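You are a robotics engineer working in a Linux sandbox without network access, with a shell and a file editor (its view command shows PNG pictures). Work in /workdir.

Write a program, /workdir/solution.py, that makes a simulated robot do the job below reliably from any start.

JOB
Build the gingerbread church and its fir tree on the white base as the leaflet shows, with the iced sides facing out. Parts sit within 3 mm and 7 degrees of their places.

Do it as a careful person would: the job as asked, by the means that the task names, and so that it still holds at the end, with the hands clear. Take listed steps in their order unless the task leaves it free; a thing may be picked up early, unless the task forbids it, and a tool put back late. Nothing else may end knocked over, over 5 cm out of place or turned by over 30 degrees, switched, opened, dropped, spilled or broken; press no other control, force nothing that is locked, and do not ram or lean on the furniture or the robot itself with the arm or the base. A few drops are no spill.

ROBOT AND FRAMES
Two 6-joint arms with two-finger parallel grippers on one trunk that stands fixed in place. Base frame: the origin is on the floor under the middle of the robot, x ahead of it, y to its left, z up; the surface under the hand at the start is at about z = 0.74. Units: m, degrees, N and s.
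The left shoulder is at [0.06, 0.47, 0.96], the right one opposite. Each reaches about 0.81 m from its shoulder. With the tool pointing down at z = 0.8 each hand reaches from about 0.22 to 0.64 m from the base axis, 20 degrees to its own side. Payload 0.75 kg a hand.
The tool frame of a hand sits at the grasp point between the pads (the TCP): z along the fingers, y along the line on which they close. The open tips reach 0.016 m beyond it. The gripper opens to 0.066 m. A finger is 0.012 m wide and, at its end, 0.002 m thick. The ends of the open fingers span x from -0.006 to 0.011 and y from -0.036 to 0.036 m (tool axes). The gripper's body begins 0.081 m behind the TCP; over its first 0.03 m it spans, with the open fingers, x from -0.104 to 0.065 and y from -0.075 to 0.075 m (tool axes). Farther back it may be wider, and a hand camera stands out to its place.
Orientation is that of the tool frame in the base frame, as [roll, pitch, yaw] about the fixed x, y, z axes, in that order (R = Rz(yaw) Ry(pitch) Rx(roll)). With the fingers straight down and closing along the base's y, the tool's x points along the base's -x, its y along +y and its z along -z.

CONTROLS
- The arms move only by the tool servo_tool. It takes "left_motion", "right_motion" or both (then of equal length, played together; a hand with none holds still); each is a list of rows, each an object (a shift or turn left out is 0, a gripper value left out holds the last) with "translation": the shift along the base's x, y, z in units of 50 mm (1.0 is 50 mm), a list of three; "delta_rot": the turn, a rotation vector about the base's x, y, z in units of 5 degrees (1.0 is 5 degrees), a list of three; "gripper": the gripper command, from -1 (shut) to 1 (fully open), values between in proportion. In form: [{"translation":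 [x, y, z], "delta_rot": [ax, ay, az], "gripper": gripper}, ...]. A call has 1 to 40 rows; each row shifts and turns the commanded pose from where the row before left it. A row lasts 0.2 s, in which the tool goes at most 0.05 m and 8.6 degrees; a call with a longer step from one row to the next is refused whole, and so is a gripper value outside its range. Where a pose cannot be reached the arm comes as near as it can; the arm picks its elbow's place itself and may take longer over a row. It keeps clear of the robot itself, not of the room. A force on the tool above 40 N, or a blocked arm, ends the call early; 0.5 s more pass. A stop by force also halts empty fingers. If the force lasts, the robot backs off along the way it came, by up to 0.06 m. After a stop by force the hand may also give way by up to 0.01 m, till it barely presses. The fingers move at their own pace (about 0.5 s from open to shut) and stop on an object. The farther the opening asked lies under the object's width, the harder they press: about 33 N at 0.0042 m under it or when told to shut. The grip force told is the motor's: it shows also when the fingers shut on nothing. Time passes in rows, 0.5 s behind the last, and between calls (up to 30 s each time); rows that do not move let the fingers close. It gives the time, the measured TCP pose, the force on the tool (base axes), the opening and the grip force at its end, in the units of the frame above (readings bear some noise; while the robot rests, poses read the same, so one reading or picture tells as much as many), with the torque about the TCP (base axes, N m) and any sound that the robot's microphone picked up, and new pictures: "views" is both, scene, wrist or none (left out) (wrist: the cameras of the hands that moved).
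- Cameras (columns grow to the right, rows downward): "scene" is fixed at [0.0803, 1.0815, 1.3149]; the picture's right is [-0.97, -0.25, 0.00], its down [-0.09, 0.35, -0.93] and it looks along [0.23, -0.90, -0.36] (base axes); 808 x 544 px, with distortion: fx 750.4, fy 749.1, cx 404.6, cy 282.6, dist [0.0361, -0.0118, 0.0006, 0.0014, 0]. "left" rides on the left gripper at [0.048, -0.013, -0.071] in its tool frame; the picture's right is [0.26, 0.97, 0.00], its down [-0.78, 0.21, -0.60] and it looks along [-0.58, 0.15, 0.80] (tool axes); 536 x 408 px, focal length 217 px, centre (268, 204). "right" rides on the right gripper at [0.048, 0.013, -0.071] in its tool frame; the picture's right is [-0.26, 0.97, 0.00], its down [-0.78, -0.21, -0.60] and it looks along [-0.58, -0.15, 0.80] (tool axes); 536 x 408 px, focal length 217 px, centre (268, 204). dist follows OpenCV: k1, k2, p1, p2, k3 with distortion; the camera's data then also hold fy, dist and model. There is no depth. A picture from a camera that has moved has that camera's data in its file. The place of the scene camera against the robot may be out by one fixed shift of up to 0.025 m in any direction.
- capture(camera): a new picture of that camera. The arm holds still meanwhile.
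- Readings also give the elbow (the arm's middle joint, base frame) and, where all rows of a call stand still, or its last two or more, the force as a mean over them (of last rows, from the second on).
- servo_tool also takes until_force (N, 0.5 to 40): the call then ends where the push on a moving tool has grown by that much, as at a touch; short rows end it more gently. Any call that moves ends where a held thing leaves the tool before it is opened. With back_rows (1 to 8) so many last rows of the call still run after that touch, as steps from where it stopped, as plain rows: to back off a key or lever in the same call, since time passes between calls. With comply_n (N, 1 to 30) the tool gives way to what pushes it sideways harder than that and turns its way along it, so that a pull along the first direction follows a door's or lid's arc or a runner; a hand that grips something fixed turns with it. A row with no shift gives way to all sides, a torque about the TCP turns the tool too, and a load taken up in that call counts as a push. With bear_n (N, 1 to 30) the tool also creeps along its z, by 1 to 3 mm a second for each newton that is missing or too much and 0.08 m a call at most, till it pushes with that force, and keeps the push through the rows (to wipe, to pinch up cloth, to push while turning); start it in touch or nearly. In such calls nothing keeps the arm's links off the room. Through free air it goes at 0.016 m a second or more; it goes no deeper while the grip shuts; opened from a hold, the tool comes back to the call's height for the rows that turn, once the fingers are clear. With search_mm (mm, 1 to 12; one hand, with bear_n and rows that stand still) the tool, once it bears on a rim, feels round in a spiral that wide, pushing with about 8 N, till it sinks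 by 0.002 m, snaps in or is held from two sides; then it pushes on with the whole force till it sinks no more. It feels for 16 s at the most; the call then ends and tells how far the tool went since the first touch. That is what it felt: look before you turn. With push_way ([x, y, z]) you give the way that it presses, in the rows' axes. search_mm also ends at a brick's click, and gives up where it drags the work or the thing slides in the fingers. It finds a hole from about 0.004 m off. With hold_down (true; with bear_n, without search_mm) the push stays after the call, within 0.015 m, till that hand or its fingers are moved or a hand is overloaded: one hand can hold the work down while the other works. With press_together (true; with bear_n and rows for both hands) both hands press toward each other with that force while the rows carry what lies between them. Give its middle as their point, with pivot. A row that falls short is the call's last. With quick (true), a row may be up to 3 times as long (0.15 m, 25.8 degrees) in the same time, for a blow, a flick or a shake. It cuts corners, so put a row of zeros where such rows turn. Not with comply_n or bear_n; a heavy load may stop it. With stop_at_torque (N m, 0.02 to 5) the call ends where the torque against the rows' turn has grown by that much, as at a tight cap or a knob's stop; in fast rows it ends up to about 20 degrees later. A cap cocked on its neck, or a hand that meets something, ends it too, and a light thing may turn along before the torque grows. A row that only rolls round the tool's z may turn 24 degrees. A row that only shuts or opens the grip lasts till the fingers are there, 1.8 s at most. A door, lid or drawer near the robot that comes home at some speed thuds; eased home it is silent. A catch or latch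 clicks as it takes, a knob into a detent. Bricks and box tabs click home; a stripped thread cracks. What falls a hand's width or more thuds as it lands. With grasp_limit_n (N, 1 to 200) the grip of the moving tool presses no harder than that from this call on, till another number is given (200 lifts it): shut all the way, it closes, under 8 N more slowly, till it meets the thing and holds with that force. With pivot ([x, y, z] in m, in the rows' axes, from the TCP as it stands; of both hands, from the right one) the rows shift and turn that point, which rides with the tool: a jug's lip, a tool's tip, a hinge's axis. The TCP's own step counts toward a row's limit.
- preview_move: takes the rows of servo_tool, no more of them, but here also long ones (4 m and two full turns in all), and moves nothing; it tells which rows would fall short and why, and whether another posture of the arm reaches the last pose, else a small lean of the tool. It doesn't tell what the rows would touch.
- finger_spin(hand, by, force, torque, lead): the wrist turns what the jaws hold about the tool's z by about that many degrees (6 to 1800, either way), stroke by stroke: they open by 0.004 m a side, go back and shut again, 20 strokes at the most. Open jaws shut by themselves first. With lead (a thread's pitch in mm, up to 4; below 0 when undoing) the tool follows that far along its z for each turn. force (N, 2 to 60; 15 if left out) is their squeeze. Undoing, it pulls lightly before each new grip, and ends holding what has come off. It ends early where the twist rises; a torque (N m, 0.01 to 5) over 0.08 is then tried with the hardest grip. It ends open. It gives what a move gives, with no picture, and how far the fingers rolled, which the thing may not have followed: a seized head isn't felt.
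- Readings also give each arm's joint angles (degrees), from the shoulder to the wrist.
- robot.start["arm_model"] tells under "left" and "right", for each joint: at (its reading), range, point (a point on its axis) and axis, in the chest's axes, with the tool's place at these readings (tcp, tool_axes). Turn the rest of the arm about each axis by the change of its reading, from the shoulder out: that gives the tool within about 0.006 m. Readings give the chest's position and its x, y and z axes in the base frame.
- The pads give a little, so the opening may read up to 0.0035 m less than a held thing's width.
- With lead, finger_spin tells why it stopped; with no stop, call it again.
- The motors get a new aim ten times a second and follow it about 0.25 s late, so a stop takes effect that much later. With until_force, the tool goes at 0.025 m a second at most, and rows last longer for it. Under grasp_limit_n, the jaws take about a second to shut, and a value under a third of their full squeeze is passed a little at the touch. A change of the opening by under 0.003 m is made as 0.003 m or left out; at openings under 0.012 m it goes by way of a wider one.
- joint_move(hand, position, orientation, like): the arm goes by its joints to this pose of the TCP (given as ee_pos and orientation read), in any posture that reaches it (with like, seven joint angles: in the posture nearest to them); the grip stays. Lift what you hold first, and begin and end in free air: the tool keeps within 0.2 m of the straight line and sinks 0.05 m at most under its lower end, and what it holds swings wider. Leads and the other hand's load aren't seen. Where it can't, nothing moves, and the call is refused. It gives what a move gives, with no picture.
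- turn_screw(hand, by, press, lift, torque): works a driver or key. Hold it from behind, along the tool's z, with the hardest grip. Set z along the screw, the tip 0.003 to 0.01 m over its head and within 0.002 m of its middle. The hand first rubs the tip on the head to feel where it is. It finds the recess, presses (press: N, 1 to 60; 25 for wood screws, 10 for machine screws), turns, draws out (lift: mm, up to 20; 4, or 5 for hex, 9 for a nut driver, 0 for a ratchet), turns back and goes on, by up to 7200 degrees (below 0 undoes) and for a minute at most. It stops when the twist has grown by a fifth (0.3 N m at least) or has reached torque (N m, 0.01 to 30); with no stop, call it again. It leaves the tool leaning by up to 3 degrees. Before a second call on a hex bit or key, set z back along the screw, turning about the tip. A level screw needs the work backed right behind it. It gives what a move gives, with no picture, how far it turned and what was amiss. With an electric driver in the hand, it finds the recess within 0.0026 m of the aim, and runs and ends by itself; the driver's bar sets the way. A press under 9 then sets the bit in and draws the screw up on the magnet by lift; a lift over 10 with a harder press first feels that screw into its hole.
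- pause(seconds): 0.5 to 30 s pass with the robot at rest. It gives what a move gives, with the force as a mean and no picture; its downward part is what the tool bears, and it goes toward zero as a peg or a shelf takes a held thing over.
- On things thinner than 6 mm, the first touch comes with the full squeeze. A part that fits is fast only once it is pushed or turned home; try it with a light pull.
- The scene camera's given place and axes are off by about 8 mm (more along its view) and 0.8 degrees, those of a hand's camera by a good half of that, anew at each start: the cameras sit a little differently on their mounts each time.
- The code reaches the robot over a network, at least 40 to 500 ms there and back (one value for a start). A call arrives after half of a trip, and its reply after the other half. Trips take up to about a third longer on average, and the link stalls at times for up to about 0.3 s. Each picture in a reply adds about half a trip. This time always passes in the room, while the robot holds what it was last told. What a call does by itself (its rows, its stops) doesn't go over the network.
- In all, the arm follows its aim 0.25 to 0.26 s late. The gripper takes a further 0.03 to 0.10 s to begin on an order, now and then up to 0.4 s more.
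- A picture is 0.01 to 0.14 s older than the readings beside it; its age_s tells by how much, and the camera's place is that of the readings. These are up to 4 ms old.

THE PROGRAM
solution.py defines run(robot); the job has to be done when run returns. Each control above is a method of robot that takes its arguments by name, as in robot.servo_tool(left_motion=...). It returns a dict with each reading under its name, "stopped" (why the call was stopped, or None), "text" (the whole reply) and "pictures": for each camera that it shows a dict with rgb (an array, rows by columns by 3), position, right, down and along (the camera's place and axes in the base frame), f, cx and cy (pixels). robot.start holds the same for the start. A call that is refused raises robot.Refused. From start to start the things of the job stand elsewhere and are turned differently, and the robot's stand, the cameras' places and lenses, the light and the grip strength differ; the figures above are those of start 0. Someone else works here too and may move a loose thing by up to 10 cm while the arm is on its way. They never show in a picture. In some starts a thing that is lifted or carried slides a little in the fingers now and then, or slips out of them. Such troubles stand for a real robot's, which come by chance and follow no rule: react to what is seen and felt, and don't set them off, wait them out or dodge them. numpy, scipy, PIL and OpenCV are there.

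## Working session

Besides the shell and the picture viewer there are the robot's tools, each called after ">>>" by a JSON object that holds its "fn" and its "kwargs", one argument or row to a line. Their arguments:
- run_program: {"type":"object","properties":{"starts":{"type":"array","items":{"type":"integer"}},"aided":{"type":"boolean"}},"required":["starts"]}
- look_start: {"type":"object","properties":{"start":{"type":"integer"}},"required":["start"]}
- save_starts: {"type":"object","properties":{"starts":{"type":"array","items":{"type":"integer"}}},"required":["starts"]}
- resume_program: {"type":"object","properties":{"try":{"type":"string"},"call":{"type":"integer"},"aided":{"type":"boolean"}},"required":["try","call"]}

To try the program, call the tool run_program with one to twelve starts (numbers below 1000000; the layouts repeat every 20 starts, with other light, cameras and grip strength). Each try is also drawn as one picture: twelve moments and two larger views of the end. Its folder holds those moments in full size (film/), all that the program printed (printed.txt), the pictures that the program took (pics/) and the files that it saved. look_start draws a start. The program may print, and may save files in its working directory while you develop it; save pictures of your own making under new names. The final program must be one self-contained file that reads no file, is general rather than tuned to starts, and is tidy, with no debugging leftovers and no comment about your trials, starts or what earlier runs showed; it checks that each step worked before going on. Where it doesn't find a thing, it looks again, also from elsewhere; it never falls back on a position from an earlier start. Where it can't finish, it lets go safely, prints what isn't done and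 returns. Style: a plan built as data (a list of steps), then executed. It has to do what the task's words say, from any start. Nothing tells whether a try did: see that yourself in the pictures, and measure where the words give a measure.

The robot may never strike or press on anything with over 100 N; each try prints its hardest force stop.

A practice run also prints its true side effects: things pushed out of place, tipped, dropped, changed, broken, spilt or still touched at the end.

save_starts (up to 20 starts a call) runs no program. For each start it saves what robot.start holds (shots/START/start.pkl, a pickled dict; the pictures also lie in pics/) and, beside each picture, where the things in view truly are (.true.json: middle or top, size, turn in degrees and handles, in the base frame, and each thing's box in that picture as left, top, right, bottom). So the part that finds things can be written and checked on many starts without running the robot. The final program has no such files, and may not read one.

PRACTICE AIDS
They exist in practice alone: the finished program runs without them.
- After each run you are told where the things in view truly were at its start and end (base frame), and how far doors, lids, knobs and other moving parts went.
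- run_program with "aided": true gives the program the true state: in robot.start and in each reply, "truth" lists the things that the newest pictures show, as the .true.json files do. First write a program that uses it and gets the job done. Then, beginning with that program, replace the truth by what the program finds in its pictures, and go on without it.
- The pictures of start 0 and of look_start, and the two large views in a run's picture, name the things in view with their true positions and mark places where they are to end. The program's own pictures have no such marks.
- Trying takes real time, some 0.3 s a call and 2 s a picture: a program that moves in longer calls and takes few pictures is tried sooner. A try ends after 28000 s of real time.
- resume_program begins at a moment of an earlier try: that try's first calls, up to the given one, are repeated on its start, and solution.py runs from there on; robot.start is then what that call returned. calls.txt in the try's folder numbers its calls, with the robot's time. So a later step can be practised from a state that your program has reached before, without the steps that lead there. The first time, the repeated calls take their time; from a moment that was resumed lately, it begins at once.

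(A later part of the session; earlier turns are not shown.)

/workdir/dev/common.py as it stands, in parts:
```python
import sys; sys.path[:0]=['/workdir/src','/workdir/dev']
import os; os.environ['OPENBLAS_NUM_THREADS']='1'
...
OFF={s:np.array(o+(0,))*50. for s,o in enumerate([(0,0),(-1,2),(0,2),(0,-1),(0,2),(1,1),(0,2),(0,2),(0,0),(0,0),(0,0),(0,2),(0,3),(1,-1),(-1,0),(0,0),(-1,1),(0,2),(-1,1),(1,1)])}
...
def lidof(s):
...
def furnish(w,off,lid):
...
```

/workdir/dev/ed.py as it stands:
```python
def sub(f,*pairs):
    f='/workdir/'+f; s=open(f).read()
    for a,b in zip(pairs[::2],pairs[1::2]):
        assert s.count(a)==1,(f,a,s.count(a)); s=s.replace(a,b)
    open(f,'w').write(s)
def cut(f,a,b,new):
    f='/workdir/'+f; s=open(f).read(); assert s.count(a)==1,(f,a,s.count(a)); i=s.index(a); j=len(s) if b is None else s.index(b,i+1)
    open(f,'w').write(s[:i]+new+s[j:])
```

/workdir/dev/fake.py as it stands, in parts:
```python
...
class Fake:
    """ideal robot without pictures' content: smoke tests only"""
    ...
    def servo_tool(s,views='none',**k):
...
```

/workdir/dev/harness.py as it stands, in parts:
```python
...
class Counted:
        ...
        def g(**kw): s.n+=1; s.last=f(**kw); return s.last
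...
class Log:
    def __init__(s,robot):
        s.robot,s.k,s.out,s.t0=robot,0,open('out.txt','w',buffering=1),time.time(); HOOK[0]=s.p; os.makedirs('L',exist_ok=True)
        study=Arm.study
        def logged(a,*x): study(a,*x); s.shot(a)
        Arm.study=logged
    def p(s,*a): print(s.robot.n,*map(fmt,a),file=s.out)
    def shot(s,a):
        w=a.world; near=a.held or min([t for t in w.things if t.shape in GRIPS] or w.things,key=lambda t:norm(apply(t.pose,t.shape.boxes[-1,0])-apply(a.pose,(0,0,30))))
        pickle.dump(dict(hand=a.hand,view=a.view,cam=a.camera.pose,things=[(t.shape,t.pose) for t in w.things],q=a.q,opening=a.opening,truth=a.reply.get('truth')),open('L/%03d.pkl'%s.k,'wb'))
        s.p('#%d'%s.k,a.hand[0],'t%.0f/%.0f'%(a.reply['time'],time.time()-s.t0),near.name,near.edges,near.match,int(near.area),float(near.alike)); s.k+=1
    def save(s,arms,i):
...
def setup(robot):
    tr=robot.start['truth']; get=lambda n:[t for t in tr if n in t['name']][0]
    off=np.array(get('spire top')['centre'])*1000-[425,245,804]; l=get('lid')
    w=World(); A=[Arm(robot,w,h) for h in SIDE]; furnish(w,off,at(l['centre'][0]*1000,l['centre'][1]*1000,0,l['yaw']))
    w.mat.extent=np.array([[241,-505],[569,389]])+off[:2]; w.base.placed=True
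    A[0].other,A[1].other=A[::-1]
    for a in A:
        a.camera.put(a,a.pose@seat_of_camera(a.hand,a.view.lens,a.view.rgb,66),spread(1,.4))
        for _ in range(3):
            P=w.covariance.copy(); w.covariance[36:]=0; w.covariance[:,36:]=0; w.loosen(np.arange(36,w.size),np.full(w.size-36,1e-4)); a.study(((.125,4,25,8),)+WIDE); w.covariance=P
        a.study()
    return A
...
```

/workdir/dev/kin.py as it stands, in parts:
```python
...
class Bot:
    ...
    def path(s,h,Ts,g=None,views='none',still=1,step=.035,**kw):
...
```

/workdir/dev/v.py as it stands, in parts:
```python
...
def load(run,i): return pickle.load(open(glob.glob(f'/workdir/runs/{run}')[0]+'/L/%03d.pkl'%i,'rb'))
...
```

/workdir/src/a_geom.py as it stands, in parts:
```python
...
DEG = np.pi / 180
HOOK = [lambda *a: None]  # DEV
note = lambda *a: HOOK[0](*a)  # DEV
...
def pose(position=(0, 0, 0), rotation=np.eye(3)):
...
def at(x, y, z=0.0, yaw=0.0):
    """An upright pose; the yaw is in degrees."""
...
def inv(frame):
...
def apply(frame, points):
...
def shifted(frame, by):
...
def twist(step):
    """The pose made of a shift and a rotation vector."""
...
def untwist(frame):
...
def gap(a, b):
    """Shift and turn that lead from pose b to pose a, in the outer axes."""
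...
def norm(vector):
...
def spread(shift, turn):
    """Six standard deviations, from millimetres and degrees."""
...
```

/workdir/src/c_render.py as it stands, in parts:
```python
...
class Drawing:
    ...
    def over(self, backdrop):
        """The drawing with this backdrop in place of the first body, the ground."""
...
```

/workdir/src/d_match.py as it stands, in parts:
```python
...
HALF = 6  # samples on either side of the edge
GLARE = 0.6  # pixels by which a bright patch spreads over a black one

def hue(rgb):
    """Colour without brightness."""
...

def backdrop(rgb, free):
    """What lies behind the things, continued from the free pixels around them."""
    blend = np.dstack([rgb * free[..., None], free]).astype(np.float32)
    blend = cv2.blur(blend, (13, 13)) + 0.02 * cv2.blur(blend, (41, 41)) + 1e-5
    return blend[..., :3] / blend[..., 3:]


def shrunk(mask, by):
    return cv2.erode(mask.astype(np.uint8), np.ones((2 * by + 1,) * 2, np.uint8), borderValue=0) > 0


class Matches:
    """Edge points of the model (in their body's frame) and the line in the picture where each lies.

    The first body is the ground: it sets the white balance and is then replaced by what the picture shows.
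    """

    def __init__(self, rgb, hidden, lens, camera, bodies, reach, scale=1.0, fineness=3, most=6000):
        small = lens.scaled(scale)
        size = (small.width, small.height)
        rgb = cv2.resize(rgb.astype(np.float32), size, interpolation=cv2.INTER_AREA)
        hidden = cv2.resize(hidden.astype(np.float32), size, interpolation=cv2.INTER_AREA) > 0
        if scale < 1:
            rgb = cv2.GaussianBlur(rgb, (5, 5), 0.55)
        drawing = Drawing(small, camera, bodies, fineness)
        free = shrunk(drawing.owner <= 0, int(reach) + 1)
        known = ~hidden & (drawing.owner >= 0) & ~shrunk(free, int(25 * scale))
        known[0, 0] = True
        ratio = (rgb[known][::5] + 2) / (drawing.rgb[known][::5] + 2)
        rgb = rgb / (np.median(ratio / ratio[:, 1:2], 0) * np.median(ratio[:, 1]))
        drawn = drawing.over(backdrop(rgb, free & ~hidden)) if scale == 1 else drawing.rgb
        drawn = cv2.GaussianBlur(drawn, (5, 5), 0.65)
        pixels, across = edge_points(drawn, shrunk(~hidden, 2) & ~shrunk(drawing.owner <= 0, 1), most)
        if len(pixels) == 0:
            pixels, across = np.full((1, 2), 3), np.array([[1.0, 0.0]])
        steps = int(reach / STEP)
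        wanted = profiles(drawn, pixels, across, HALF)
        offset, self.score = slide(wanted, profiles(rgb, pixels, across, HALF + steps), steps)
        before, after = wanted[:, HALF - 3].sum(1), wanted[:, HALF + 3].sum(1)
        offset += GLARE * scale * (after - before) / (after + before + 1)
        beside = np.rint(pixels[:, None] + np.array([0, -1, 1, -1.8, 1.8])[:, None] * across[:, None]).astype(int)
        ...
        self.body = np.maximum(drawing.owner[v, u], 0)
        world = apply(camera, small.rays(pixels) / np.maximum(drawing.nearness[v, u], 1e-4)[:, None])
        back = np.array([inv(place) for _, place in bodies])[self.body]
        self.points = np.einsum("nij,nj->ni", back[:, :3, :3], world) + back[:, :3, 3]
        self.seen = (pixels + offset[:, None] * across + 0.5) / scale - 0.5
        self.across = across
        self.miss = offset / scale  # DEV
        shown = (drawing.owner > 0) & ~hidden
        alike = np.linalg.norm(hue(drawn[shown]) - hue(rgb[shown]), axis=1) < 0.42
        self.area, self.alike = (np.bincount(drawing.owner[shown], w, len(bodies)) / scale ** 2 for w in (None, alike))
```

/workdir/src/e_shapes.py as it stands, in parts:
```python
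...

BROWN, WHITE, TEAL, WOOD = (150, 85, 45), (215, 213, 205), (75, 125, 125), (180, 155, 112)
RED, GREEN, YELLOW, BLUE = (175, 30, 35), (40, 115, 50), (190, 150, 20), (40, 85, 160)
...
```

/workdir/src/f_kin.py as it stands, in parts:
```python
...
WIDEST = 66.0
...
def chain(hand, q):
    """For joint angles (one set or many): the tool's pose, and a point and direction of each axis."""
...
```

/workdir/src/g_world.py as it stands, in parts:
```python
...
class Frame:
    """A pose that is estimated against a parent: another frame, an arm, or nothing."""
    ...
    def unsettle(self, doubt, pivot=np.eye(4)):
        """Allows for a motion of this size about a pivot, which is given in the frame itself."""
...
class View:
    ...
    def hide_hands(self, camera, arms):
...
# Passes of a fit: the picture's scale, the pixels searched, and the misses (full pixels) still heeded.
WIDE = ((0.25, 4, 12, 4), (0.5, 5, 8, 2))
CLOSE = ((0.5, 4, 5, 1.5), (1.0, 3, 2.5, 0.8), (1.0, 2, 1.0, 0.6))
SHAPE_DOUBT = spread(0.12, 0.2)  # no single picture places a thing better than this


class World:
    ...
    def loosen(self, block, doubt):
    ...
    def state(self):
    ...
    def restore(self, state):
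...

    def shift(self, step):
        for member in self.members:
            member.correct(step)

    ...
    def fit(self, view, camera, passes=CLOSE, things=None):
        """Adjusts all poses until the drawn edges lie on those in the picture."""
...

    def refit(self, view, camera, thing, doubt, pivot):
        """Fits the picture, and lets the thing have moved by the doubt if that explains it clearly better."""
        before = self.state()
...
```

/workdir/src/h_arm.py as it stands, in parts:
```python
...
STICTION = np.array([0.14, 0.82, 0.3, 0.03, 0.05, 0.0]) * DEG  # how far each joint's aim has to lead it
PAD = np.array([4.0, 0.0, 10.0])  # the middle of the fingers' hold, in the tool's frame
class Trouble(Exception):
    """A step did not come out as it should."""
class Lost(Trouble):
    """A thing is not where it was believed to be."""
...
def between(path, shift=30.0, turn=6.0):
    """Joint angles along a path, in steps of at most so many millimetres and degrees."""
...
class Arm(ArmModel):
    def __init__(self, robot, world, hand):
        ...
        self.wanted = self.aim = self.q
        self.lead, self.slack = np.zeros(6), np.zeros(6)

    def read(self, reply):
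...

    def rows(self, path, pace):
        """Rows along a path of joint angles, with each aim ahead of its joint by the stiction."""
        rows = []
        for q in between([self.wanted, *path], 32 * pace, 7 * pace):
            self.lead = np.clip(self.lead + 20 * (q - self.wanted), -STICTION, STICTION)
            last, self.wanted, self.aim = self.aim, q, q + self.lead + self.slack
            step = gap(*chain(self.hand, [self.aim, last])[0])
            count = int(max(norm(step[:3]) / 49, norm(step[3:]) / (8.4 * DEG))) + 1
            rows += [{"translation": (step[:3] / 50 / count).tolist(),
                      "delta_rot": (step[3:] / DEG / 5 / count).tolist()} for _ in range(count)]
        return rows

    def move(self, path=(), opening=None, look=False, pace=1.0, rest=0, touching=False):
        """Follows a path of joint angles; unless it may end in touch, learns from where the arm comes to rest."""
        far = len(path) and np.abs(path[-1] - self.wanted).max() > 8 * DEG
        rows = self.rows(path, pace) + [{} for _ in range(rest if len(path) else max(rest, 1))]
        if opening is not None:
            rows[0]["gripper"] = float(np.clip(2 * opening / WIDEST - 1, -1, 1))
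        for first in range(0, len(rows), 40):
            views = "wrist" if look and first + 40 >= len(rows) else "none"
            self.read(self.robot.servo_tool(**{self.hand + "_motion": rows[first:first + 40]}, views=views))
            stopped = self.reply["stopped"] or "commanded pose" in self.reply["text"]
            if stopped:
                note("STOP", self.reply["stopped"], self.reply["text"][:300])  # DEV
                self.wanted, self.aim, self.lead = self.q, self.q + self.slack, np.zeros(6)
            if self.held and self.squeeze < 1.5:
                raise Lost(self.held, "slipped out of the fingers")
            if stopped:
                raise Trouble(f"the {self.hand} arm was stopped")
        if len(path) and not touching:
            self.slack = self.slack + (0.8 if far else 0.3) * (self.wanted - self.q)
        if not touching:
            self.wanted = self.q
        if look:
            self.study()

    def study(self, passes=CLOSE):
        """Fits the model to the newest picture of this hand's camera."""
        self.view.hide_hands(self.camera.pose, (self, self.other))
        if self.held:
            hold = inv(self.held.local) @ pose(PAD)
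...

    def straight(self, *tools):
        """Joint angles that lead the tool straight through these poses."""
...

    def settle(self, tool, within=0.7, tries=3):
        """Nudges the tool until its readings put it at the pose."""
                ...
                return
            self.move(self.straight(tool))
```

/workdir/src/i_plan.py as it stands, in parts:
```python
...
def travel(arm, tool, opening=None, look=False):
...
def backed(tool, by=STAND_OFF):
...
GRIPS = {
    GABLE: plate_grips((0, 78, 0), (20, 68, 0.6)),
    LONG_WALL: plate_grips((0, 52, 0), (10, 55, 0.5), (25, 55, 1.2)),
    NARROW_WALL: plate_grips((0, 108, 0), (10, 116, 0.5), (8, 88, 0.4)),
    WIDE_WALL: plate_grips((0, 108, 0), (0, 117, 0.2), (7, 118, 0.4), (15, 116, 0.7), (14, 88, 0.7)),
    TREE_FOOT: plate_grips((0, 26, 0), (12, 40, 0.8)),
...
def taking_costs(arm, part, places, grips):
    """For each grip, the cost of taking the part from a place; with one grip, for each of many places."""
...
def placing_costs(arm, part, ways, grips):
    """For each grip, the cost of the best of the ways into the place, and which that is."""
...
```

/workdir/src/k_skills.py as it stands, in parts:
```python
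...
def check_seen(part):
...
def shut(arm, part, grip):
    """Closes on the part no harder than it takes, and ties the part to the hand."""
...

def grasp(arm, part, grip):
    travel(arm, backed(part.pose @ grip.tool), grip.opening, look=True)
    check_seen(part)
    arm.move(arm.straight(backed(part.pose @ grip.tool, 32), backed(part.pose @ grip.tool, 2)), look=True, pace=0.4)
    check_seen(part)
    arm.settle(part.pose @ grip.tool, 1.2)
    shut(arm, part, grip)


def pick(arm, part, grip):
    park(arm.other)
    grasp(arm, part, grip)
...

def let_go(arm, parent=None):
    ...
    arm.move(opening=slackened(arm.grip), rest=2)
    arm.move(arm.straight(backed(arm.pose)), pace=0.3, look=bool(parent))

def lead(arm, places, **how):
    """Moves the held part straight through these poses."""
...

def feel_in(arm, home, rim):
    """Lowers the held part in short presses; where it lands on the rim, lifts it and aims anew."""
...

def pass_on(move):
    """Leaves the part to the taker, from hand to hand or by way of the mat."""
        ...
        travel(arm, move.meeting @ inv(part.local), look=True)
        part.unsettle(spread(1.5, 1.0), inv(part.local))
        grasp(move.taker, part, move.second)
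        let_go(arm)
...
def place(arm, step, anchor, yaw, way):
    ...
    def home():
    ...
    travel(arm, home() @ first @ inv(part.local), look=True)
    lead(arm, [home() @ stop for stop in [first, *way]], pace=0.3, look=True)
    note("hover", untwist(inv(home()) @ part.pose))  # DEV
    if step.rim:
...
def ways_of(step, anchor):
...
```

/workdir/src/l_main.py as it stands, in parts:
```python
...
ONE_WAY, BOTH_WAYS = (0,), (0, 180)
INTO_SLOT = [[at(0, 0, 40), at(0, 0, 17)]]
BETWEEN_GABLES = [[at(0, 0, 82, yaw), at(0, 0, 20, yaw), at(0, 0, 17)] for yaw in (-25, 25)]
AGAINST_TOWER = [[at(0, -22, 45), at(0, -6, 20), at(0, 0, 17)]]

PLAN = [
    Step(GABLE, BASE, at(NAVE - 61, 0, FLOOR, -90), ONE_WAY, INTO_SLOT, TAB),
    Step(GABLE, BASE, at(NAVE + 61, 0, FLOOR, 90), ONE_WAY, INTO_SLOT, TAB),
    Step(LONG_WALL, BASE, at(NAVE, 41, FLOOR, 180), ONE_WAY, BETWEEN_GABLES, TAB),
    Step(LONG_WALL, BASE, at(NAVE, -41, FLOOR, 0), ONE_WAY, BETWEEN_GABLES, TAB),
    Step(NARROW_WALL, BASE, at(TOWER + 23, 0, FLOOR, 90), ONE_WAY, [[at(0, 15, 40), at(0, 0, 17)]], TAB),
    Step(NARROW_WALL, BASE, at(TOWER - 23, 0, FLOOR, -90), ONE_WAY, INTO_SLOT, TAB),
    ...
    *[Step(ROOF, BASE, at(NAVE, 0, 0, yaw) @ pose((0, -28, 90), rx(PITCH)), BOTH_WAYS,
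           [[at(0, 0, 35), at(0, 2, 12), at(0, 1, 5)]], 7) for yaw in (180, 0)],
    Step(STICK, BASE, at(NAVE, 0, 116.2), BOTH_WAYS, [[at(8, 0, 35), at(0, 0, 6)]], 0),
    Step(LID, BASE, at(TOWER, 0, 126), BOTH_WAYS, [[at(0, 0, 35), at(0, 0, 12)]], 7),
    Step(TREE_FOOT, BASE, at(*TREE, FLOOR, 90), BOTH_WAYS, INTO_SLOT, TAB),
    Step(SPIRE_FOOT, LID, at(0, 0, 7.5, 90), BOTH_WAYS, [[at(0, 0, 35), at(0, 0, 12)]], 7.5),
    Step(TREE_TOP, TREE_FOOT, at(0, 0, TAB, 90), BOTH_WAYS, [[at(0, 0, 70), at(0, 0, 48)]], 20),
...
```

View /workdir/start0/pics/000_scene.png

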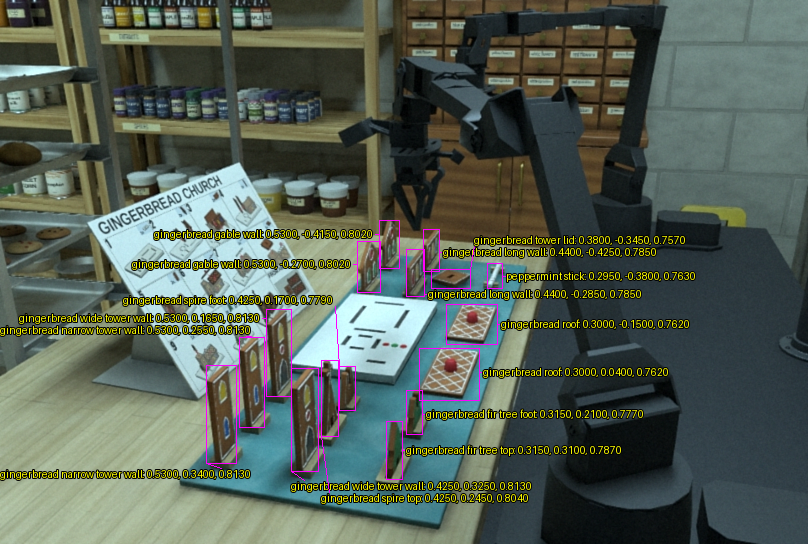

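```bash
cd /workdir; cp -r src /tmp/src_old; cat > /tmp/e1.py <<'EOF'
import sys; sys.path.insert(0,'/workdir/dev')
from ed import *
sub('src/e_shapes.py','(75, 125, 125)','(90, 125, 120)')
cut('src/d_match.py','def backdrop(','def shrunk','''def backdrop(rgb, free, ground):
    """What lies behind the things, continued from the free pixels around them."""
    blend = np.dstack([rgb * free[..., None], free]).astype(np.float32)
    blend = cv2.blur(blend, (13, 13)) + 0.02 * cv2.blur(blend, (41, 41)) + np.float32(1e-4 * np.r_[ground, 1])
    return blend[..., :3] / blend[..., 3:]


def balanced(rgb, drawn, where):
    """The picture with the brightness and the colour cast of the drawing."""
    seen, drawn = rgb[where][::5], drawn[where][::5]
    ratio = ((seen + 2) / (drawn + 2))[np.linalg.norm(hue(seen) - hue(drawn), axis=1) < ALIKE]
    ratio = np.vstack([ratio[(ratio[:, 1] > 0.4) & (ratio[:, 1] < 2.2)], np.ones((9, 3), np.float32)])
    return rgb / (np.median(ratio / ratio[:, 1:2], 0) * np.median(ratio[:, 1]))


''')
cut('src/d_match.py','        known = ~hidden','        pixels, across = edge_points','''        rgb = balanced(rgb, drawing.rgb, ~hidden & (drawing.owner > 0))
        drawn = cv2.GaussianBlur(drawing.over(backdrop(rgb, free & ~hidden, drawing.ground)) if scale >= MINS[0] else drawing.rgb, (5, 5), 0.65)
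''')
sub('src/d_match.py','axis=1) < 0.42','axis=1) < ALIKE','GLARE = 0.6','MINS = [0]\nALIKE = 0.42  # hues that differ by less count as the same\nGLARE = 0.6',
 'it sets the white balance and is then replaced','it is replaced')
EOF
python3 /tmp/e1.py
cat > dev/t26.py <<'EOF'
from v import *
import d_match
def share(w): return sum(t.match*t.edges for t in w.things)/max(1,sum(t.edges for t in w.things))
def trial(r,d,passes,sig):
    w=World(); cam=Frame(w,None,r['cam']@twist(d),sig)
    for s,p in r['things']: w.add(s,None,p,spread(.3,.3))
    w.fit(r['view'],cam,passes); return share(w),untwist(inv(r['cam'])@cam.pose)
if __name__=='__main__':
  R=[load('012_start0',i) for i in (8,9,10,12,13,16,18,20,24,26,30,32,36)]+[load('012_start13',i) for i in range(8,len(glob.glob('/workdir/runs/012_start13/L/*')),4)]
  base=[trial(r,np.zeros(6),CLOSE,spread(1,.5))[0] for r in R]; print(np.array(base))
  for name,passes,amp in (('close',CLOSE,.7),('wide',WIDE+CLOSE,2),('wider',((.125,4,25,8),)+WIDE+CLOSE,4)):
    for m in (0,.5,1):
        d_match.MINS[0]=m; g=np.random.default_rng(0); t=time.time()
        o=[trial(r,g.normal(size=6)*spread(amp,amp*.6),passes,spread(amp,amp*.6)*1.5)[0]/b for r,b in zip(R,base) if b>.4 for _ in range(2)]
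        print(name,m,np.mean(np.array(o)>.85),(time.time()-t)/len(o),np.sort(o)[:8])
EOF
cd dev; python3 t26.py
```

```text
[0.92 0.83 0.92 0.69 0.69 0.88 0.87 0.72 0.8  0.82 0.79 0.88 0.88 0.01 0.51 0.55 0.74 0.88 0.85 0.68]
close 0 0.9736842105263158 0.21006345121484055 [0.81 0.96 0.99 0.99 0.99 0.99 0.99 0.99]
close 0.5 0.9736842105263158 0.2165752837532445 [0.81 0.96 0.99 0.99 0.99 0.99 0.99 0.99]
close 1 0.9736842105263158 0.22160330571626363 [0.81 0.96 0.98 0.99 1.   1.   1.   1.  ]
wide 0 1.0 0.295394640219839 [0.96 0.99 0.99 0.99 0.99 0.99 1.   1.  ]
wide 0.5 1.0 0.27295982837677 [0.94 0.96 0.98 0.99 0.99 0.99 1.   1.  ]
wide 1 0.9736842105263158 0.25242708231273453 [0.74 0.96 0.99 0.99 1.   1.   1.   1.  ]
wider 0 0.9736842105263158 0.27560973167419434 [0.24 0.95 0.96 0.99 0.99 0.99 0.99 0.99]
wider 0.5 0.9736842105263158 0.26894017897154154 [0.25 0.95 0.96 0.99 0.99 1.   1.   1.  ]
wider 1 0.9473684210526315 0.24769434175993266 [0.25 0.74 0.96 0.99 1.   1.   1.   1.  ]
```

```bash
cd /workdir; cat > /tmp/e2.py <<'EOF'
import sys; sys.path.insert(0,'/workdir/dev')
from ed import *
sub('src/d_match.py','MINS = [0]\n','',' if scale >= MINS[0] else drawing.rgb','')
sub('src/g_world.py','''WIDE = ((0.25, 4, 12, 4), (0.5, 5, 8, 2))
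CLOSE = ((0.5, 4, 5, 1.5), (1.0, 3, 2.5, 0.8), (1.0, 2, 1.0, 0.6))
''','''CLOSE = ((0.5, 4, 5, 1.5), (1.0, 3, 2.5, 0.8), (1.0, 2, 1.0, 0.6))
WIDE = ((0.25, 4, 12, 4), (0.5, 5, 8, 2), *CLOSE)
WIDER = ((0.125, 4, 25, 8), (0.125, 4, 16, 6), *WIDE)
''')
cut('src/g_world.py','    def refit(',None,'''    def agreement(self, without=None):
        """The share of the model's edges that the last fit found."""
        things = [thing for thing in self.things if thing is not without]
        return (sum(thing.match * thing.edges for thing in things) + 20) / (sum(thing.edges for thing in things) + 30)

    def explain(self, view, arm, loose=None, doubt=None, pivot=np.eye(4)):
        """Fits a hand's picture, searching as widely as it takes; an unexplained picture changes nothing.

        The loose thing counts as moved, by about the doubt, if that explains the picture clearly better.
        """
        before, fits = self.state(), []
        for passes, play in ((CLOSE, 0.0), (WIDE, 0.3), (WIDER, 1.0)):
            self.restore(before)
            self.loosen(arm.block[:6], play * DEG)
            start = self.state()
            self.fit(view, arm.camera, passes)
            fits.append((self.agreement(loose) - 0.04 * len(fits), start, self.state()))
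            if fits[-1][0] > 0.6:
                break
        agreement, start, fitted = max(fits, key=lambda fit: fit[0])
        self.restore(fitted if agreement > 0.22 else (before[0], fitted[1], before[2]))
        self.said = [round(fit[0], 2) for fit in fits]  # DEV
        if loose and loose.match < 0.8:
            steady, match, local = self.state(), loose.match, loose.local
            self.restore(start)
            loose.unsettle(doubt, pivot)
            self.fit(view, arm.camera, WIDE if match > 0.3 else WIDER)
            self.said += [round(match, 2), round(loose.match, 2), untwist(inv(local @ pivot) @ loose.local @ pivot)]  # DEV
            if loose.match < max(1.12 * match, 0.25) or self.agreement(loose) < max(agreement - 0.15, 0.22):
                self.restore(steady)
''')
cut('src/h_arm.py','    def rows(','    def straight(','''    def rows(self, path, pace):
        """Rows along a path of joint angles, eased at its ends, with each aim ahead of its joint by the stiction."""
        stops = [self.wanted, *between([self.wanted, *path], 44 * pace, 7.8 * min(1.0, 1.5 * pace))]
        if len(stops) > 2 and pace > 0.15:
            ending = np.outer([0.55, 0.85, 1], stops[-1] - stops[-2]) + stops[-2]
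            stops = [stops[0], 0.6 * stops[0] + 0.4 * stops[1], *stops[1:-1], *ending]
        rows = []
        for q in stops[1:]:
            self.lead = np.clip(self.lead + 20 * (q - self.wanted), -STICTION, STICTION)
            last, self.wanted, self.aim = self.aim, q, q + self.lead + self.slack
            step = gap(*chain(self.hand, [self.aim, last])[0])
            count = int(max(norm(step[:3]) / 49.5, norm(step[3:]) / (8.5 * DEG))) + 1
            rows += [{"translation": (step[:3] / 50 / count).tolist(),
                      "delta_rot": (step[3:] / DEG / 5 / count).tolist()} for _ in range(count)]
        return rows

    def move(self, path=(), opening=None, look=None, pace=1.0, rest=0, touching=False):
        """Follows a path of joint angles, then looks at a thing (or, with True, at whatever is there)."""
        self.unsure += 0.1 + np.abs(np.diff([self.wanted, *path], axis=0)).sum(0).max() / (6 * DEG)
        rows = self.rows(path, pace) + [{} for _ in range(rest if len(path) else max(rest, 1))]
        if opening is not None:
            rows[0]["gripper"] = float(np.clip(2 * opening / WIDEST - 1, -1, 1))
        for first in range(0, len(rows), 40):
            views = "wrist" if look and first + 40 >= len(rows) else "none"
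            self.read(self.robot.servo_tool(**{self.hand + "_motion": rows[first:first + 40]}, views=views))
            stopped = self.reply["stopped"] or "commanded pose" in self.reply["text"]
            if stopped:
                note("STOP", self.reply["stopped"], self.reply["text"][:300])  # DEV
                self.wanted, self.aim, self.lead = self.q, self.q + self.slack, np.zeros(6)
            if self.held and self.squeeze < 1.5:
                raise Lost(self.held, "slipped out of the fingers")
            if stopped:
                raise Trouble(f"the {self.hand} arm was stopped")
        HOOK[1](self, len(path), pace, touching)  # DEV
        if len(path) and not touching:
            gain = self.unsure / (self.unsure + 1 + 6 * pace)
            self.slack, self.unsure = self.slack + gain * (self.wanted - self.q), (1 - gain) * self.unsure
        if not touching:
            self.wanted = self.q
        if look:
            self.study(self.held if look is True else look)

    def study(self, thing=None):
        """Fits the model to the newest picture of this hand's camera, allowing for the thing to have shifted."""
        self.view.hide_hands(self.camera.pose, (self, self.other))
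        if thing and isinstance(thing.parent, Arm):
            self.world.explain(self.view, self, thing, spread((3, 0.5, 3), (2, 8, 2)), inv(thing.local) @ pose(PAD))
            thing.unsettle(spread((0.15, 0.05, 0.15), (0.3, 0.3, 0.2)), inv(thing.local) @ pose(PAD))
        else:
            self.world.explain(self.view, self, thing, spread(4, 6))

''')
sub('src/h_arm.py','        self.lead, self.slack = np.zeros(6), np.zeros(6)\n','''        self.lead = np.zeros(6)
        self.slack, self.unsure = np.zeros(6), 5.0  # how far the joints come to rest off their aim, and the doubt of it
''',
'''            self.move(self.straight(tool))''','''            self.move(self.straight(tool), pace=0.1)''')
sub('src/a_geom.py','HOOK = [lambda *a: None]','HOOK = [lambda *a: None] * 2')
cut('src/k_skills.py','def grasp(','def pick(','''def grasp(arm, part, grip):
    travel(arm, backed(part.pose @ grip.tool), grip.opening, look=part)
    check_seen(part)
    arm.move(arm.straight(backed(part.pose @ grip.tool, 30), backed(part.pose @ grip.tool, 1)), look=part, pace=0.4)
    check_seen(part)
    note("grasp", gap(arm.pose, part.pose @ grip.tool))  # DEV
    arm.settle(part.pose @ grip.tool, 1.5)
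    shut(arm, part, grip)


''')
sub('src/k_skills.py','pace=0.3, look=bool(parent))','pace=0.4, look=parent and part)')
cut('src/k_skills.py','def feel_in(','def pass_on(','''def hover(arm, home, height, aside=(0, 0)):
    """Brings the held part to rest at a height over its place."""
    for _ in range(4):
        lead(arm, [home() @ at(*aside, height)], pace=0.08)
        off = (inv(home()) @ arm.held.pose)[:3, 3] - (*aside, height)
        note("hover", height, off, arm.force)  # DEV
        if norm(off[:2]) < 1.6 and abs(off[2]) < 2:
            return


def feel_in(arm, home, rim):
    """Lowers the held part in short presses; where it lands on the rim, lifts it and aims anew."""
    part, chance = arm.held, np.random.default_rng(0)
    press = 1.5 + 0.8 * arm.grip.bite

    def height():
        return (inv(home()) @ part.pose)[2, 3]

    top = rim
    for misses in range(24):
        aside = chance.normal(0, min(0.1 * misses, 1.3), 2)
        hover(arm, home, top + 3, aside)
        aim = top - press
        while True:
            lead(arm, [home() @ at(*aside, aim)], pace=0.06, touching=True)
            note("peck", misses, aside, untwist(inv(home()) @ part.pose), arm.force, arm.squeeze)  # DEV
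            if height() > aim + 0.65 * press or aim < -1.5:
                break
            aim = max(height() - press * (1 if height() > rim - 5 else 1.7), -3.0)
        arm.world.jostle()
        if height() < rim - 4 or misses % 3 == 1:
            arm.move(look=True, touching=True)
            note("seen", untwist(inv(home()) @ part.pose))  # DEV
            if height() < 2 + 0.3 * min(misses, 0.8 * rim):
                return
        top = height()
    raise Trouble(f"the {part.name} does not go into its place")


''')
sub('src/g_world.py','    def shift(self, step):','''    def jostle(self):
        """Allows for the work to have been nudged."""
        for thing in self.things:
            if thing.placed:
                thing.unsettle(spread((0.2, 0.2, 0), (0, 0, 0.08)) if thing.shape is BASE else spread(0.1, 0.3))

    def shift(self, step):''')
sub('src/k_skills.py','''    note("hover", untwist(inv(home()) @ part.pose))  # DEV''','''    note("above", untwist(inv(home()) @ part.pose))  # DEV''',
'''    lead(arm, [home() @ stop for stop in [first, *way]], pace=0.3, look=True)
''','''    lead(arm, [home() @ first, home() @ way[0]], pace=0.4, look=True)
    for stop in way[1:]:
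        lead(arm, [home() @ stop], pace=0.3, look=stop is way[-1])
''',"""        part.unsettle(spread(1.5, 1.0), inv(part.local))
""","")
sub('src/l_main.py','at(0, 0, 40), at(0, 0, 17)]]\nB','at(0, 0, 42), at(0, 0, 20)]]\nB','at(0, 0, 20, yaw), at(0, 0, 17)]','at(0, 0, 26, yaw), at(0, 0, 20)]','at(0, -6, 20), at(0, 0, 17)]','at(0, -4, 20)]','at(0, 15, 40), at(0, 0, 17)','at(0, 15, 42), at(0, 0, 20)',
 '[[at(0, 0, 35), at(0, 2, 12), at(0, 1, 5)]], 7)','[[at(0, 0, 35), at(0, 2, 13)]], 5)','126), BOTH_WAYS, [[at(0, 0, 35), at(0, 0, 12)]]','126), BOTH_WAYS, [[at(0, 0, 35), at(0, 0, 15)]]','at(0, 0, 12)]], 7.5','at(0, 0, 16)]], 7.5')
sub('dev/harness.py',"HOOK[0]=s.p;","HOOK[0]=s.p; HOOK[1]=s.m; s.mv=open('moves.pkl','wb',buffering=0);",
"    def shot(s,a):","    def m(s,a,n,pace,touching): pickle.dump((s.robot.n,a.hand,n,pace,touching,a.wanted,a.q,a.aim,a.lead,a.slack,a.force,a.reply['time']),s.mv)\n    def shot(s,a,near=None):",
"study(a,*x); s.shot(a)","study(a,*x); s.shot(a,*x)","near=a.held or","near=near or a.held or","int(near.area),float(near.alike))","int(near.area),float(near.alike),'|',*w.said)",
"a.study(((.125,4,25,8),)+WIDE)","a.view.hide_hands(a.camera.pose,A); w.fit(a.view,a.camera,WIDER[:4])")
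EOF
python3 /tmp/e2.py; cd dev; python3 t22.py 12
```

```text
== 12 [  0. 150.]
   4.9 gable wall right [-20.   0.  68.] t20 -> left [ 0.  0. 78.] t50 at [280.  34. 917.] 0.2s
   4.8 gable wall right [20.  0. 68.] t50 -> left [ 0.  0. 78.] t30 at [200. -34. 917.] 0.2s
   no arm can bring the long wall to its place
   6.1 tower lid right [ 0.  0. 12.] t10 -> left [ 0.  0. 12.] t0 at [284.  18. 750.] 0.3s
4.9 4.8 1.5 0.5 0.1 0.8 0.7 2.1 0.4 2.3 6.1 1.6 0.8 1.1 0.7
```

```bash
cd /workdir/dev; cat > t27.py <<'EOF'
from harness import *
from fake import Fake
s=12
f=Fake(s); w=World(); A=[Arm(f,w,h) for h in SIDE]; furnish(w,OFF[s],lidof(s)); A[0].other,A[1].other=A[::-1]; w.mat.extent=np.array([[241,-505],[569,389]])+OFF[s][:2]
for st in PLAN[:2]:
    p=[t for t in w.things if t.shape is st.shape and not t.placed][0]; p.put(w.base,w.base.pose@st.place,spread(1,1)); p.placed=True
st=PLAN[2]; P=[t for t in w.things if t.shape is st.shape]; G=GRIPS[st.shape]; W=ways_of(st,w.base)
d=lambda g:'%s z%s x%.0f'%(np.round(apply(g.tool,PAD)),np.round(g.tool[:3,2],1),np.sign(g.tool[1,1]))
for a in A:
    c=placing_costs(a,P[0],W,G)[0]; print(a.hand,'place',np.isfinite(c).sum())
    for k in np.argsort(c)[:np.isfinite(c).sum()][:45]: print('   %.1f'%c[k],d(G[k]))
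    for p in P: c=taking_costs(a,p,p.pose,G); print(a.hand,'take',np.isfinite(c).sum(), sorted({round(np.arcsin(G[k].tool[0,2])/DEG) for k in np.nonzero(np.isfinite(c))[0]}))
EOF
python3 t27.py
```

```text
left place 17
   1.0 [ 0.  0. 52.] z[-0.3  0.  -0.9] x1
   1.3 [ 0.  0. 52.] z[-0.3  0.  -0.9] x-1
   1.5 [-10.   0.  55.] z[-0.3  0.  -0.9] x1
   1.6 [ 0.  0. 52.] z[-0.2  0.  -1. ] x1
   1.7 [-10.   0.  55.] z[-0.5  0.  -0.9] x1
   1.9 [10.  0. 55.] z[-0.2  0.  -1. ] x1
   1.9 [-10.   0.  55.] z[-0.3  0.  -0.9] x-1
   2.1 [10.  0. 55.] z[-0.2  0.  -1. ] x-1
   2.3 [-25.   0.  55.] z[-0.5  0.  -0.9] x1
   2.5 [-25.   0.  55.] z[-0.3  0.  -0.9] x1
   2.6 [10.  0. 55.] z[-0.3  0.  -0.9] x-1
   3.0 [-25.   0.  55.] z[-0.3  0.  -0.9] x-1
   3.1 [ 0.  0. 52.] z[-0.5  0.  -0.9] x1
   3.1 [ 0.  0. 52.] z[-0.5  0.  -0.9] x-1
   3.7 [10.  0. 55.] z[-0.3  0.  -0.9] x1
   3.8 [25.  0. 55.] z[-0.2  0.  -1. ] x-1
   3.9 [25.  0. 55.] z[-0.2  0.  -1. ] x1
left take 0 []
left take 0 []
right place 0
right take 61 [-40, -30, -20, -10, 0, 10, 20, 30]
right take 106 [-70, -60, -50, -40, -30, -20, -10, 0, 10, 20, 30, 40]
```

```bash
cd /workdir; python3 - <<'EOF'
import sys; sys.path.insert(0,'/workdir/dev')
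from ed import *
sub('src/i_plan.py','(25, 55, 1.2))','(25, 55, 1.2), (44, 55, 2.5))')
EOF
cd dev; python3 t22.py 12 3 13 0 5 1; timeout 100 python3 fake.py 0; tail -20 /tmp/fk/out.txt
```

```text
== 12 [  0. 150.]
   4.9 gable wall right [-20.   0.  68.] t20 -> left [ 0.  0. 78.] t50 at [280.  34. 917.] 0.2s
   4.8 gable wall right [20.  0. 68.] t50 -> left [ 0.  0. 78.] t30 at [200. -34. 917.] 0.2s
   7.0 long wall right [44.  0. 55.] t70 -> left [10.  0. 55.] t10 at [204.  61. 932.] 0.8s
   6.1 tower lid right [ 0.  0. 12.] t10 -> left [ 0.  0. 12.] t0 at [284.  18. 750.] 0.3s
4.9 4.8 7.0 1.5 0.5 0.1 0.8 0.7 2.1 0.4 2.3 6.1 1.6 0.8 1.1 0.7
== 3 [  0. -50.]
   3.7 narrow tower wall left [-10.   0. 116.] t50 0.2s
   4.0 narrow tower wall left [-8.  0. 88.] t50 -> right [  0.   0. 108.] t20 at [300.   0. 877.] 0.2s
   5.5 wide tower wall left [14.  0. 88.] t40 -> right [  7.   0. 118.] t30 at [296.  64. 867.] 0.4s
   5.4 spire foot left [10.  0. 44.] t20 -> right [ 0.  0. 23.] t50 at [220.   0. 962.] 0.2s
0.2 0.1 0.3 0.1 3.7 4.0 5.5 2.3 1.3 0.4 1.8 2.0 1.7 5.4 1.2 2.1
== 13 [ 50. -50.]
   7.5 narrow tower wall left [ 10.   0. 116.] t0 -> right [-10.   0. 116.] t80 at [172. -83. 918.] 0.3s
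   4.7 narrow tower wall left [-8.  0. 88.] t50 -> right [  0.   0. 108.] t30 at [300.  70. 877.] 0.2s
   7.6 wide tower wall left [14.  0. 88.] t40 -> right [  7.   0. 118.] t40 at [187. -56. 886.] 0.3s
   3.7 wide tower wall left [  7.   0. 118.] t40 0.2s
   6.1 spire foot left [10.  0. 44.] t10 -> right [ 0.  0. 23.] t60 at [220.  70. 962.] 0.1s
   3.3 spire top left [ 0.  0. 64.] t60 0.1s
0.5 0.3 0.6 0.2 7.5 4.7 7.6 3.7 1.8 0.4 1.6 2.4 1.9 6.1 1.5 3.3
== 0 [0. 0.]
   3.1 spire foot left [-10.   0.  44.] t30 0.1s
0.4 0.2 0.5 0.2 1.7 0.8 2.8 1.6 1.6 0.4 1.6 2.9 1.5 3.1 1.0 1.6
== 5 [50. 50.]
   3.8 wide tower wall left [ -7.   0. 118.] t40 0.2s
   3.7 roof right [ 0.  0. 18.] t50 0.3s
   6.8 tower lid right [ 0.  0. 12.] t0 -> left [ 0.  0. 12.] t30 at [334. -52. 750.] 0.3s
1.8 1.7 2.8 0.6 1.5 1.5 3.8 1.8 3.7 0.4 2.0 6.8 1.3 2.3 1.0 1.8
== 1 [-50. 100.]
   5.9 tower lid right [ 0.  0. 12.] t0 -> left [ 0.  0. 12.] t0 at [234.  -2. 750.] 0.3s
1.4 0.3 1.1 0.4 0.5 0.1 0.8 0.7 1.8 0.4 1.6 5.9 1.7 0.8 1.4 0.6
27 116.30000000000099 30.445812463760376
20 STEP 11 tower lid
20 transfer 2.4 tower lid right [ 0.  0. 12.] t40
21 #17 r t83/22 tower lid 1462 0.00 14297 0.15 | 0.01 -0.03 -0.07 0.00 0.00 [0.00 0.00 0.00 | 0.00 0.00 0.00]
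21 TROUBLE the tower lid is not where it was
21 STEP 12 fir tree foot
21 transfer 1.0 fir tree foot left [12.  0. 40.] t10
23 #18 l t92/23 fir tree foot 412 0.00 2281 0.06 | 0.00 -0.04 -0.08 0.00 0.00 [0.00 0.00 0.00 | 0.00 0.00 0.00]
23 TROUBLE the fir tree foot is not where it was
23 STEP 13 spire foot
23 transfer 5.2 spire foot left [10.  0. 44.] t20 -> right [ 0.  0. 23.] t50 at [220.   0. 962.]
24 #19 l t98/25 spire foot 418 0.00 2203 0.44 | 0.01 -0.03 -0.07 0.00 0.00 [0.00 0.00 0.00 | 0.00 0.00 0.00]
24 TROUBLE the spire foot is not where it was
24 STEP 14 fir tree top
24 transfer 0.9 fir tree top left [ 0.  0. 55.] t0
25 #20 l t105/26 fir tree top 229 0.00 1598 0.03 | 0.00 -0.04 -0.08 0.00 0.00 [0.00 0.00 0.00 | 0.00 0.00 0.00]
25 TROUBLE the fir tree top is not where it was
25 STEP 15 spire top
25 transfer 0.5 spire top left [ 0.  0. 64.] t0
26 #21 l t112/29 spire top 531 0.00 3224 0.76 | 0.01 -0.03 -0.07 0.00 0.00 [0.00 0.00 0.00 | 0.00 0.00 0.00]
26 TROUBLE the spire top is not where it was
```

```bash
cd /workdir; python3 - <<'EOF'
import sys; sys.path.insert(0,'/workdir/dev')
from ed import *
sub('src/k_skills.py','if height() < rim - 4 or','if height() < max(rim - 4, 3.5) or')
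EOF
```

```text
(no output)
```

>>> {"fn": "run_program", "kwargs": {
  "starts": [20,13],
  "aided": true
}}

```text
start 20: the program ran to its end; ended at 427 s after 214 calls; force stops 0; side effects: church tower front is still touched; picture: runs/013_start20/film.png
truly, at the start (base frame, m): gingerbread gable wall middle [0.53, -0.27, 0.802], turned -90.0 degrees; gingerbread gable wall middle [0.53, -0.415, 0.802], turned -90.0 degrees; gingerbread long wall middle [0.44, -0.285, 0.785], turned -90.0 degrees; gingerbread long wall middle [0.44, -0.425, 0.785], turned -90.0 degrees; gingerbread narrow tower wall middle [0.53, 0.34, 0.813], turned -90.0 degrees; gingerbread narrow tower wall middle [0.53, 0.255, 0.813], turned -90.0 degrees; gingerbread wide tower wall middle [0.53, 0.165, 0.813], turned -90.0 degrees; gingerbread wide tower wall middle [0.425, 0.325, 0.813], turned -90.0 degrees; gingerbread spire foot middle [0.425, 0.17, 0.779], turned -90.0 degrees; gingerbread spire top middle [0.425, 0.245, 0.804], turned -90.0 degrees; gingerbread fir tree foot middle [0.315, 0.21, 0.777], turned -90.0 degrees; gingerbread fir tree top middle [0.315, 0.31, 0.787], turned -90.0 degrees; gingerbread roof middle [0.3, -0.15, 0.762], turned -90.0 degrees; gingerbread roof middle [0.3, 0.04, 0.762], turned -90.0 degrees; peppermint stick middle [0.295, -0.38, 0.763], turned -90.0 degrees; gingerbread tower lid middle [0.38, -0.345, 0.757], turned 160.0 degrees
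truly, at the end (base frame, m): gingerbread gable wall middle [0.46, -0.169, 0.808], turned 0.0 degrees; gingerbread gable wall middle [0.459, -0.047, 0.808], turned 180.0 degrees; gingerbread long wall middle [0.5, -0.108, 0.791], turned 90.0 degrees; gingerbread long wall middle [0.418, -0.108, 0.791], turned -90.0 degrees; gingerbread narrow tower wall middle [0.459, -0.023, 0.819], turned 0.0 degrees; gingerbread narrow tower wall middle [0.449, 0.023, 0.823], turned -180.0 degrees; gingerbread wide tower wall middle [0.53, 0.165, 0.813], turned -90.0 degrees; gingerbread wide tower wall middle [0.202, 0.462, 0.997], turned 177.0 degrees; gingerbread spire foot middle [0.425, 0.17, 0.779], turned -90.0 degrees; gingerbread spire top middle [0.425, 0.245, 0.804], turned -90.0 degrees; gingerbread fir tree foot middle [0.315, 0.21, 0.777], turned -90.0 degrees; gingerbread fir tree top middle [0.315, 0.31, 0.787], turned -90.0 degrees; gingerbread roof middle [0.3, -0.15, 0.762], turned -90.0 degrees; gingerbread roof middle [0.3, 0.04, 0.762], turned -90.0 degrees; peppermint stick middle [0.295, -0.38, 0.763], turned -90.0 degrees; gingerbread tower lid middle [0.38, -0.345, 0.757], turned 161.0 degrees

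start 13: the program ran to its end; ended at 255 s after 134 calls; force stops 0; side effects: church side back is still touched; picture: runs/013_start13/film.png
truly, at the start (base frame, m): gingerbread gable wall middle [0.58, -0.32, 0.802], turned -90.0 degrees; gingerbread gable wall middle [0.58, -0.465, 0.802], turned -90.0 degrees; gingerbread long wall middle [0.49, -0.335, 0.785], turned -90.0 degrees; gingerbread long wall middle [0.49, -0.475, 0.785], turned -90.0 degrees; gingerbread narrow tower wall middle [0.58, 0.29, 0.813], turned -90.0 degrees; gingerbread narrow tower wall middle [0.58, 0.205, 0.813], turned -90.0 degrees; gingerbread wide tower wall middle [0.58, 0.115, 0.813], turned -90.0 degrees; gingerbread wide tower wall middle [0.475, 0.275, 0.813], turned -90.0 degrees; gingerbread spire foot middle [0.475, 0.12, 0.779], turned -90.0 degrees; gingerbread spire top middle [0.475, 0.195, 0.804], turned -90.0 degrees; gingerbread fir tree foot middle [0.365, 0.16, 0.777], turned -90.0 degrees; gingerbread fir tree top middle [0.365, 0.26, 0.787], turned -90.0 degrees; gingerbread roof middle [0.35, -0.2, 0.762], turned -90.0 degrees; gingerbread roof middle [0.35, -0.01, 0.762], turned -90.0 degrees; peppermint stick middle [0.345, -0.43, 0.763], turned -90.0 degrees; gingerbread tower lid middle [0.408, -0.449, 0.757], turned 142.0 degrees
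truly, at the end (base frame, m): gingerbread gable wall middle [0.511, -0.233, 0.808], turned 1.0 degrees; gingerbread gable wall middle [0.507, -0.11, 0.808], turned -178.0 degrees; gingerbread long wall middle [0.252, -0.474, 1.004], turned 1.0 degrees; gingerbread long wall middle [0.55, -0.17, 0.791], turned 92.0 degrees; gingerbread narrow tower wall middle [0.58, 0.29, 0.813], turned -90.0 degrees; gingerbread narrow tower wall middle [0.58, 0.205, 0.813], turned -90.0 degrees; gingerbread wide tower wall middle [0.58, 0.115, 0.813], turned -90.0 degrees; gingerbread wide tower wall middle [0.475, 0.275, 0.813], turned -90.0 degrees; gingerbread spire foot middle [0.475, 0.12, 0.779], turned -90.0 degrees; gingerbread spire top middle [0.475, 0.195, 0.804], turned -90.0 degrees; gingerbread fir tree foot middle [0.365, 0.16, 0.777], turned -90.0 degrees; gingerbread fir tree top middle [0.365, 0.26, 0.787], turned -90.0 degrees; gingerbread roof middle [0.35, -0.2, 0.762], turned -90.0 degrees; gingerbread roof middle [0.35, -0.01, 0.762], turned -90.0 degrees; peppermint stick middle [0.345, -0.43, 0.763], turned -90.0 degrees; gingerbread tower lid middle [0.408, -0.449, 0.757], turned 142.0 degrees
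```

```bash
cd /workdir; for d in runs/013_*; do echo $d; grep -E "STEP|PLACED|TROUBLE|STOP|Error|transfer" $d/out.txt | cut -c1-170; tail -2 $d/out.txt; done
```

```text
runs/013_start13
6 STEP 0 gable wall
6 transfer 0.5 gable wall right [ 0.  0. 78.] t10
26 PLACED gable wall [0.00 0.68 0.20 | 0.71 0.88 0.08] 0.88 1.13
26 STEP 1 gable wall
26 transfer 0.3 gable wall right [ 0.  0. 78.] t0
41 PLACED gable wall [-1.96 0.61 -0.43 | 0.25 1.38 -0.18] 0.86 1.41
41 STEP 2 long wall
41 transfer 0.6 long wall right [ 0.  0. 52.] t10
60 PLACED long wall [2.32 3.32 0.73 | 3.02 -2.53 -0.21] 1.47 3.94
60 STEP 3 long wall
60 transfer 0.2 long wall right [ 0.  0. 52.] t0
133 TROUBLE the long wall does not go into its place
133 peck 23 [1.9 2.5] [1.35 2.59 10.10 | 0.06 0.13 0.04] [-8.2 -5.9  3.4] 21.60
133 TROUBLE the long wall does not go into its place
runs/013_start20
6 STEP 0 gable wall
6 transfer 0.4 gable wall right [ 0.  0. 78.] t10
24 PLACED gable wall [0.54 0.70 -0.39 | 0.48 0.07 -0.37] 0.76 0.61
24 STEP 1 gable wall
24 transfer 0.2 gable wall right [ 0.  0. 78.] t0
40 PLACED gable wall [0.50 0.42 -0.28 | 0.28 -0.50 -0.39] 0.34 0.69
40 STEP 2 long wall
40 transfer 0.5 long wall right [ 0.  0. 52.] t10
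79 PLACED long wall [0.16 0.67 -0.52 | 0.47 -0.06 0.02] 0.66 0.48
79 STEP 3 long wall
79 transfer 0.2 long wall right [ 0.  0. 52.] t0
98 PLACED long wall [-0.68 0.94 0.19 | 0.83 0.97 -0.66] 0.39 1.44
98 STEP 4 narrow tower wall
98 transfer 1.6 narrow tower wall left [-10.   0. 116.] t30
119 PLACED narrow tower wall [0.44 0.59 -1.46 | 0.12 -0.08 0.22] 1.57 0.27
119 STEP 5 narrow tower wall
119 transfer 0.8 narrow tower wall left [  0.   0. 108.] t20
139 PLACED narrow tower wall [0.87 -0.63 -1.06 | -0.06 -0.37 -0.14] 1.27 0.40
139 STEP 6 wide tower wall
139 transfer 2.6 wide tower wall left [ -7.   0. 118.] t40
213 TROUBLE the wide tower wall does not go into its place
213 peck 23 [1.9 2.5] [0.91 0.94 11.40 | -0.03 0.59 0.37] [10.2 -5.9  7.1] 22.40
213 TROUBLE the wide tower wall does not go into its place
```

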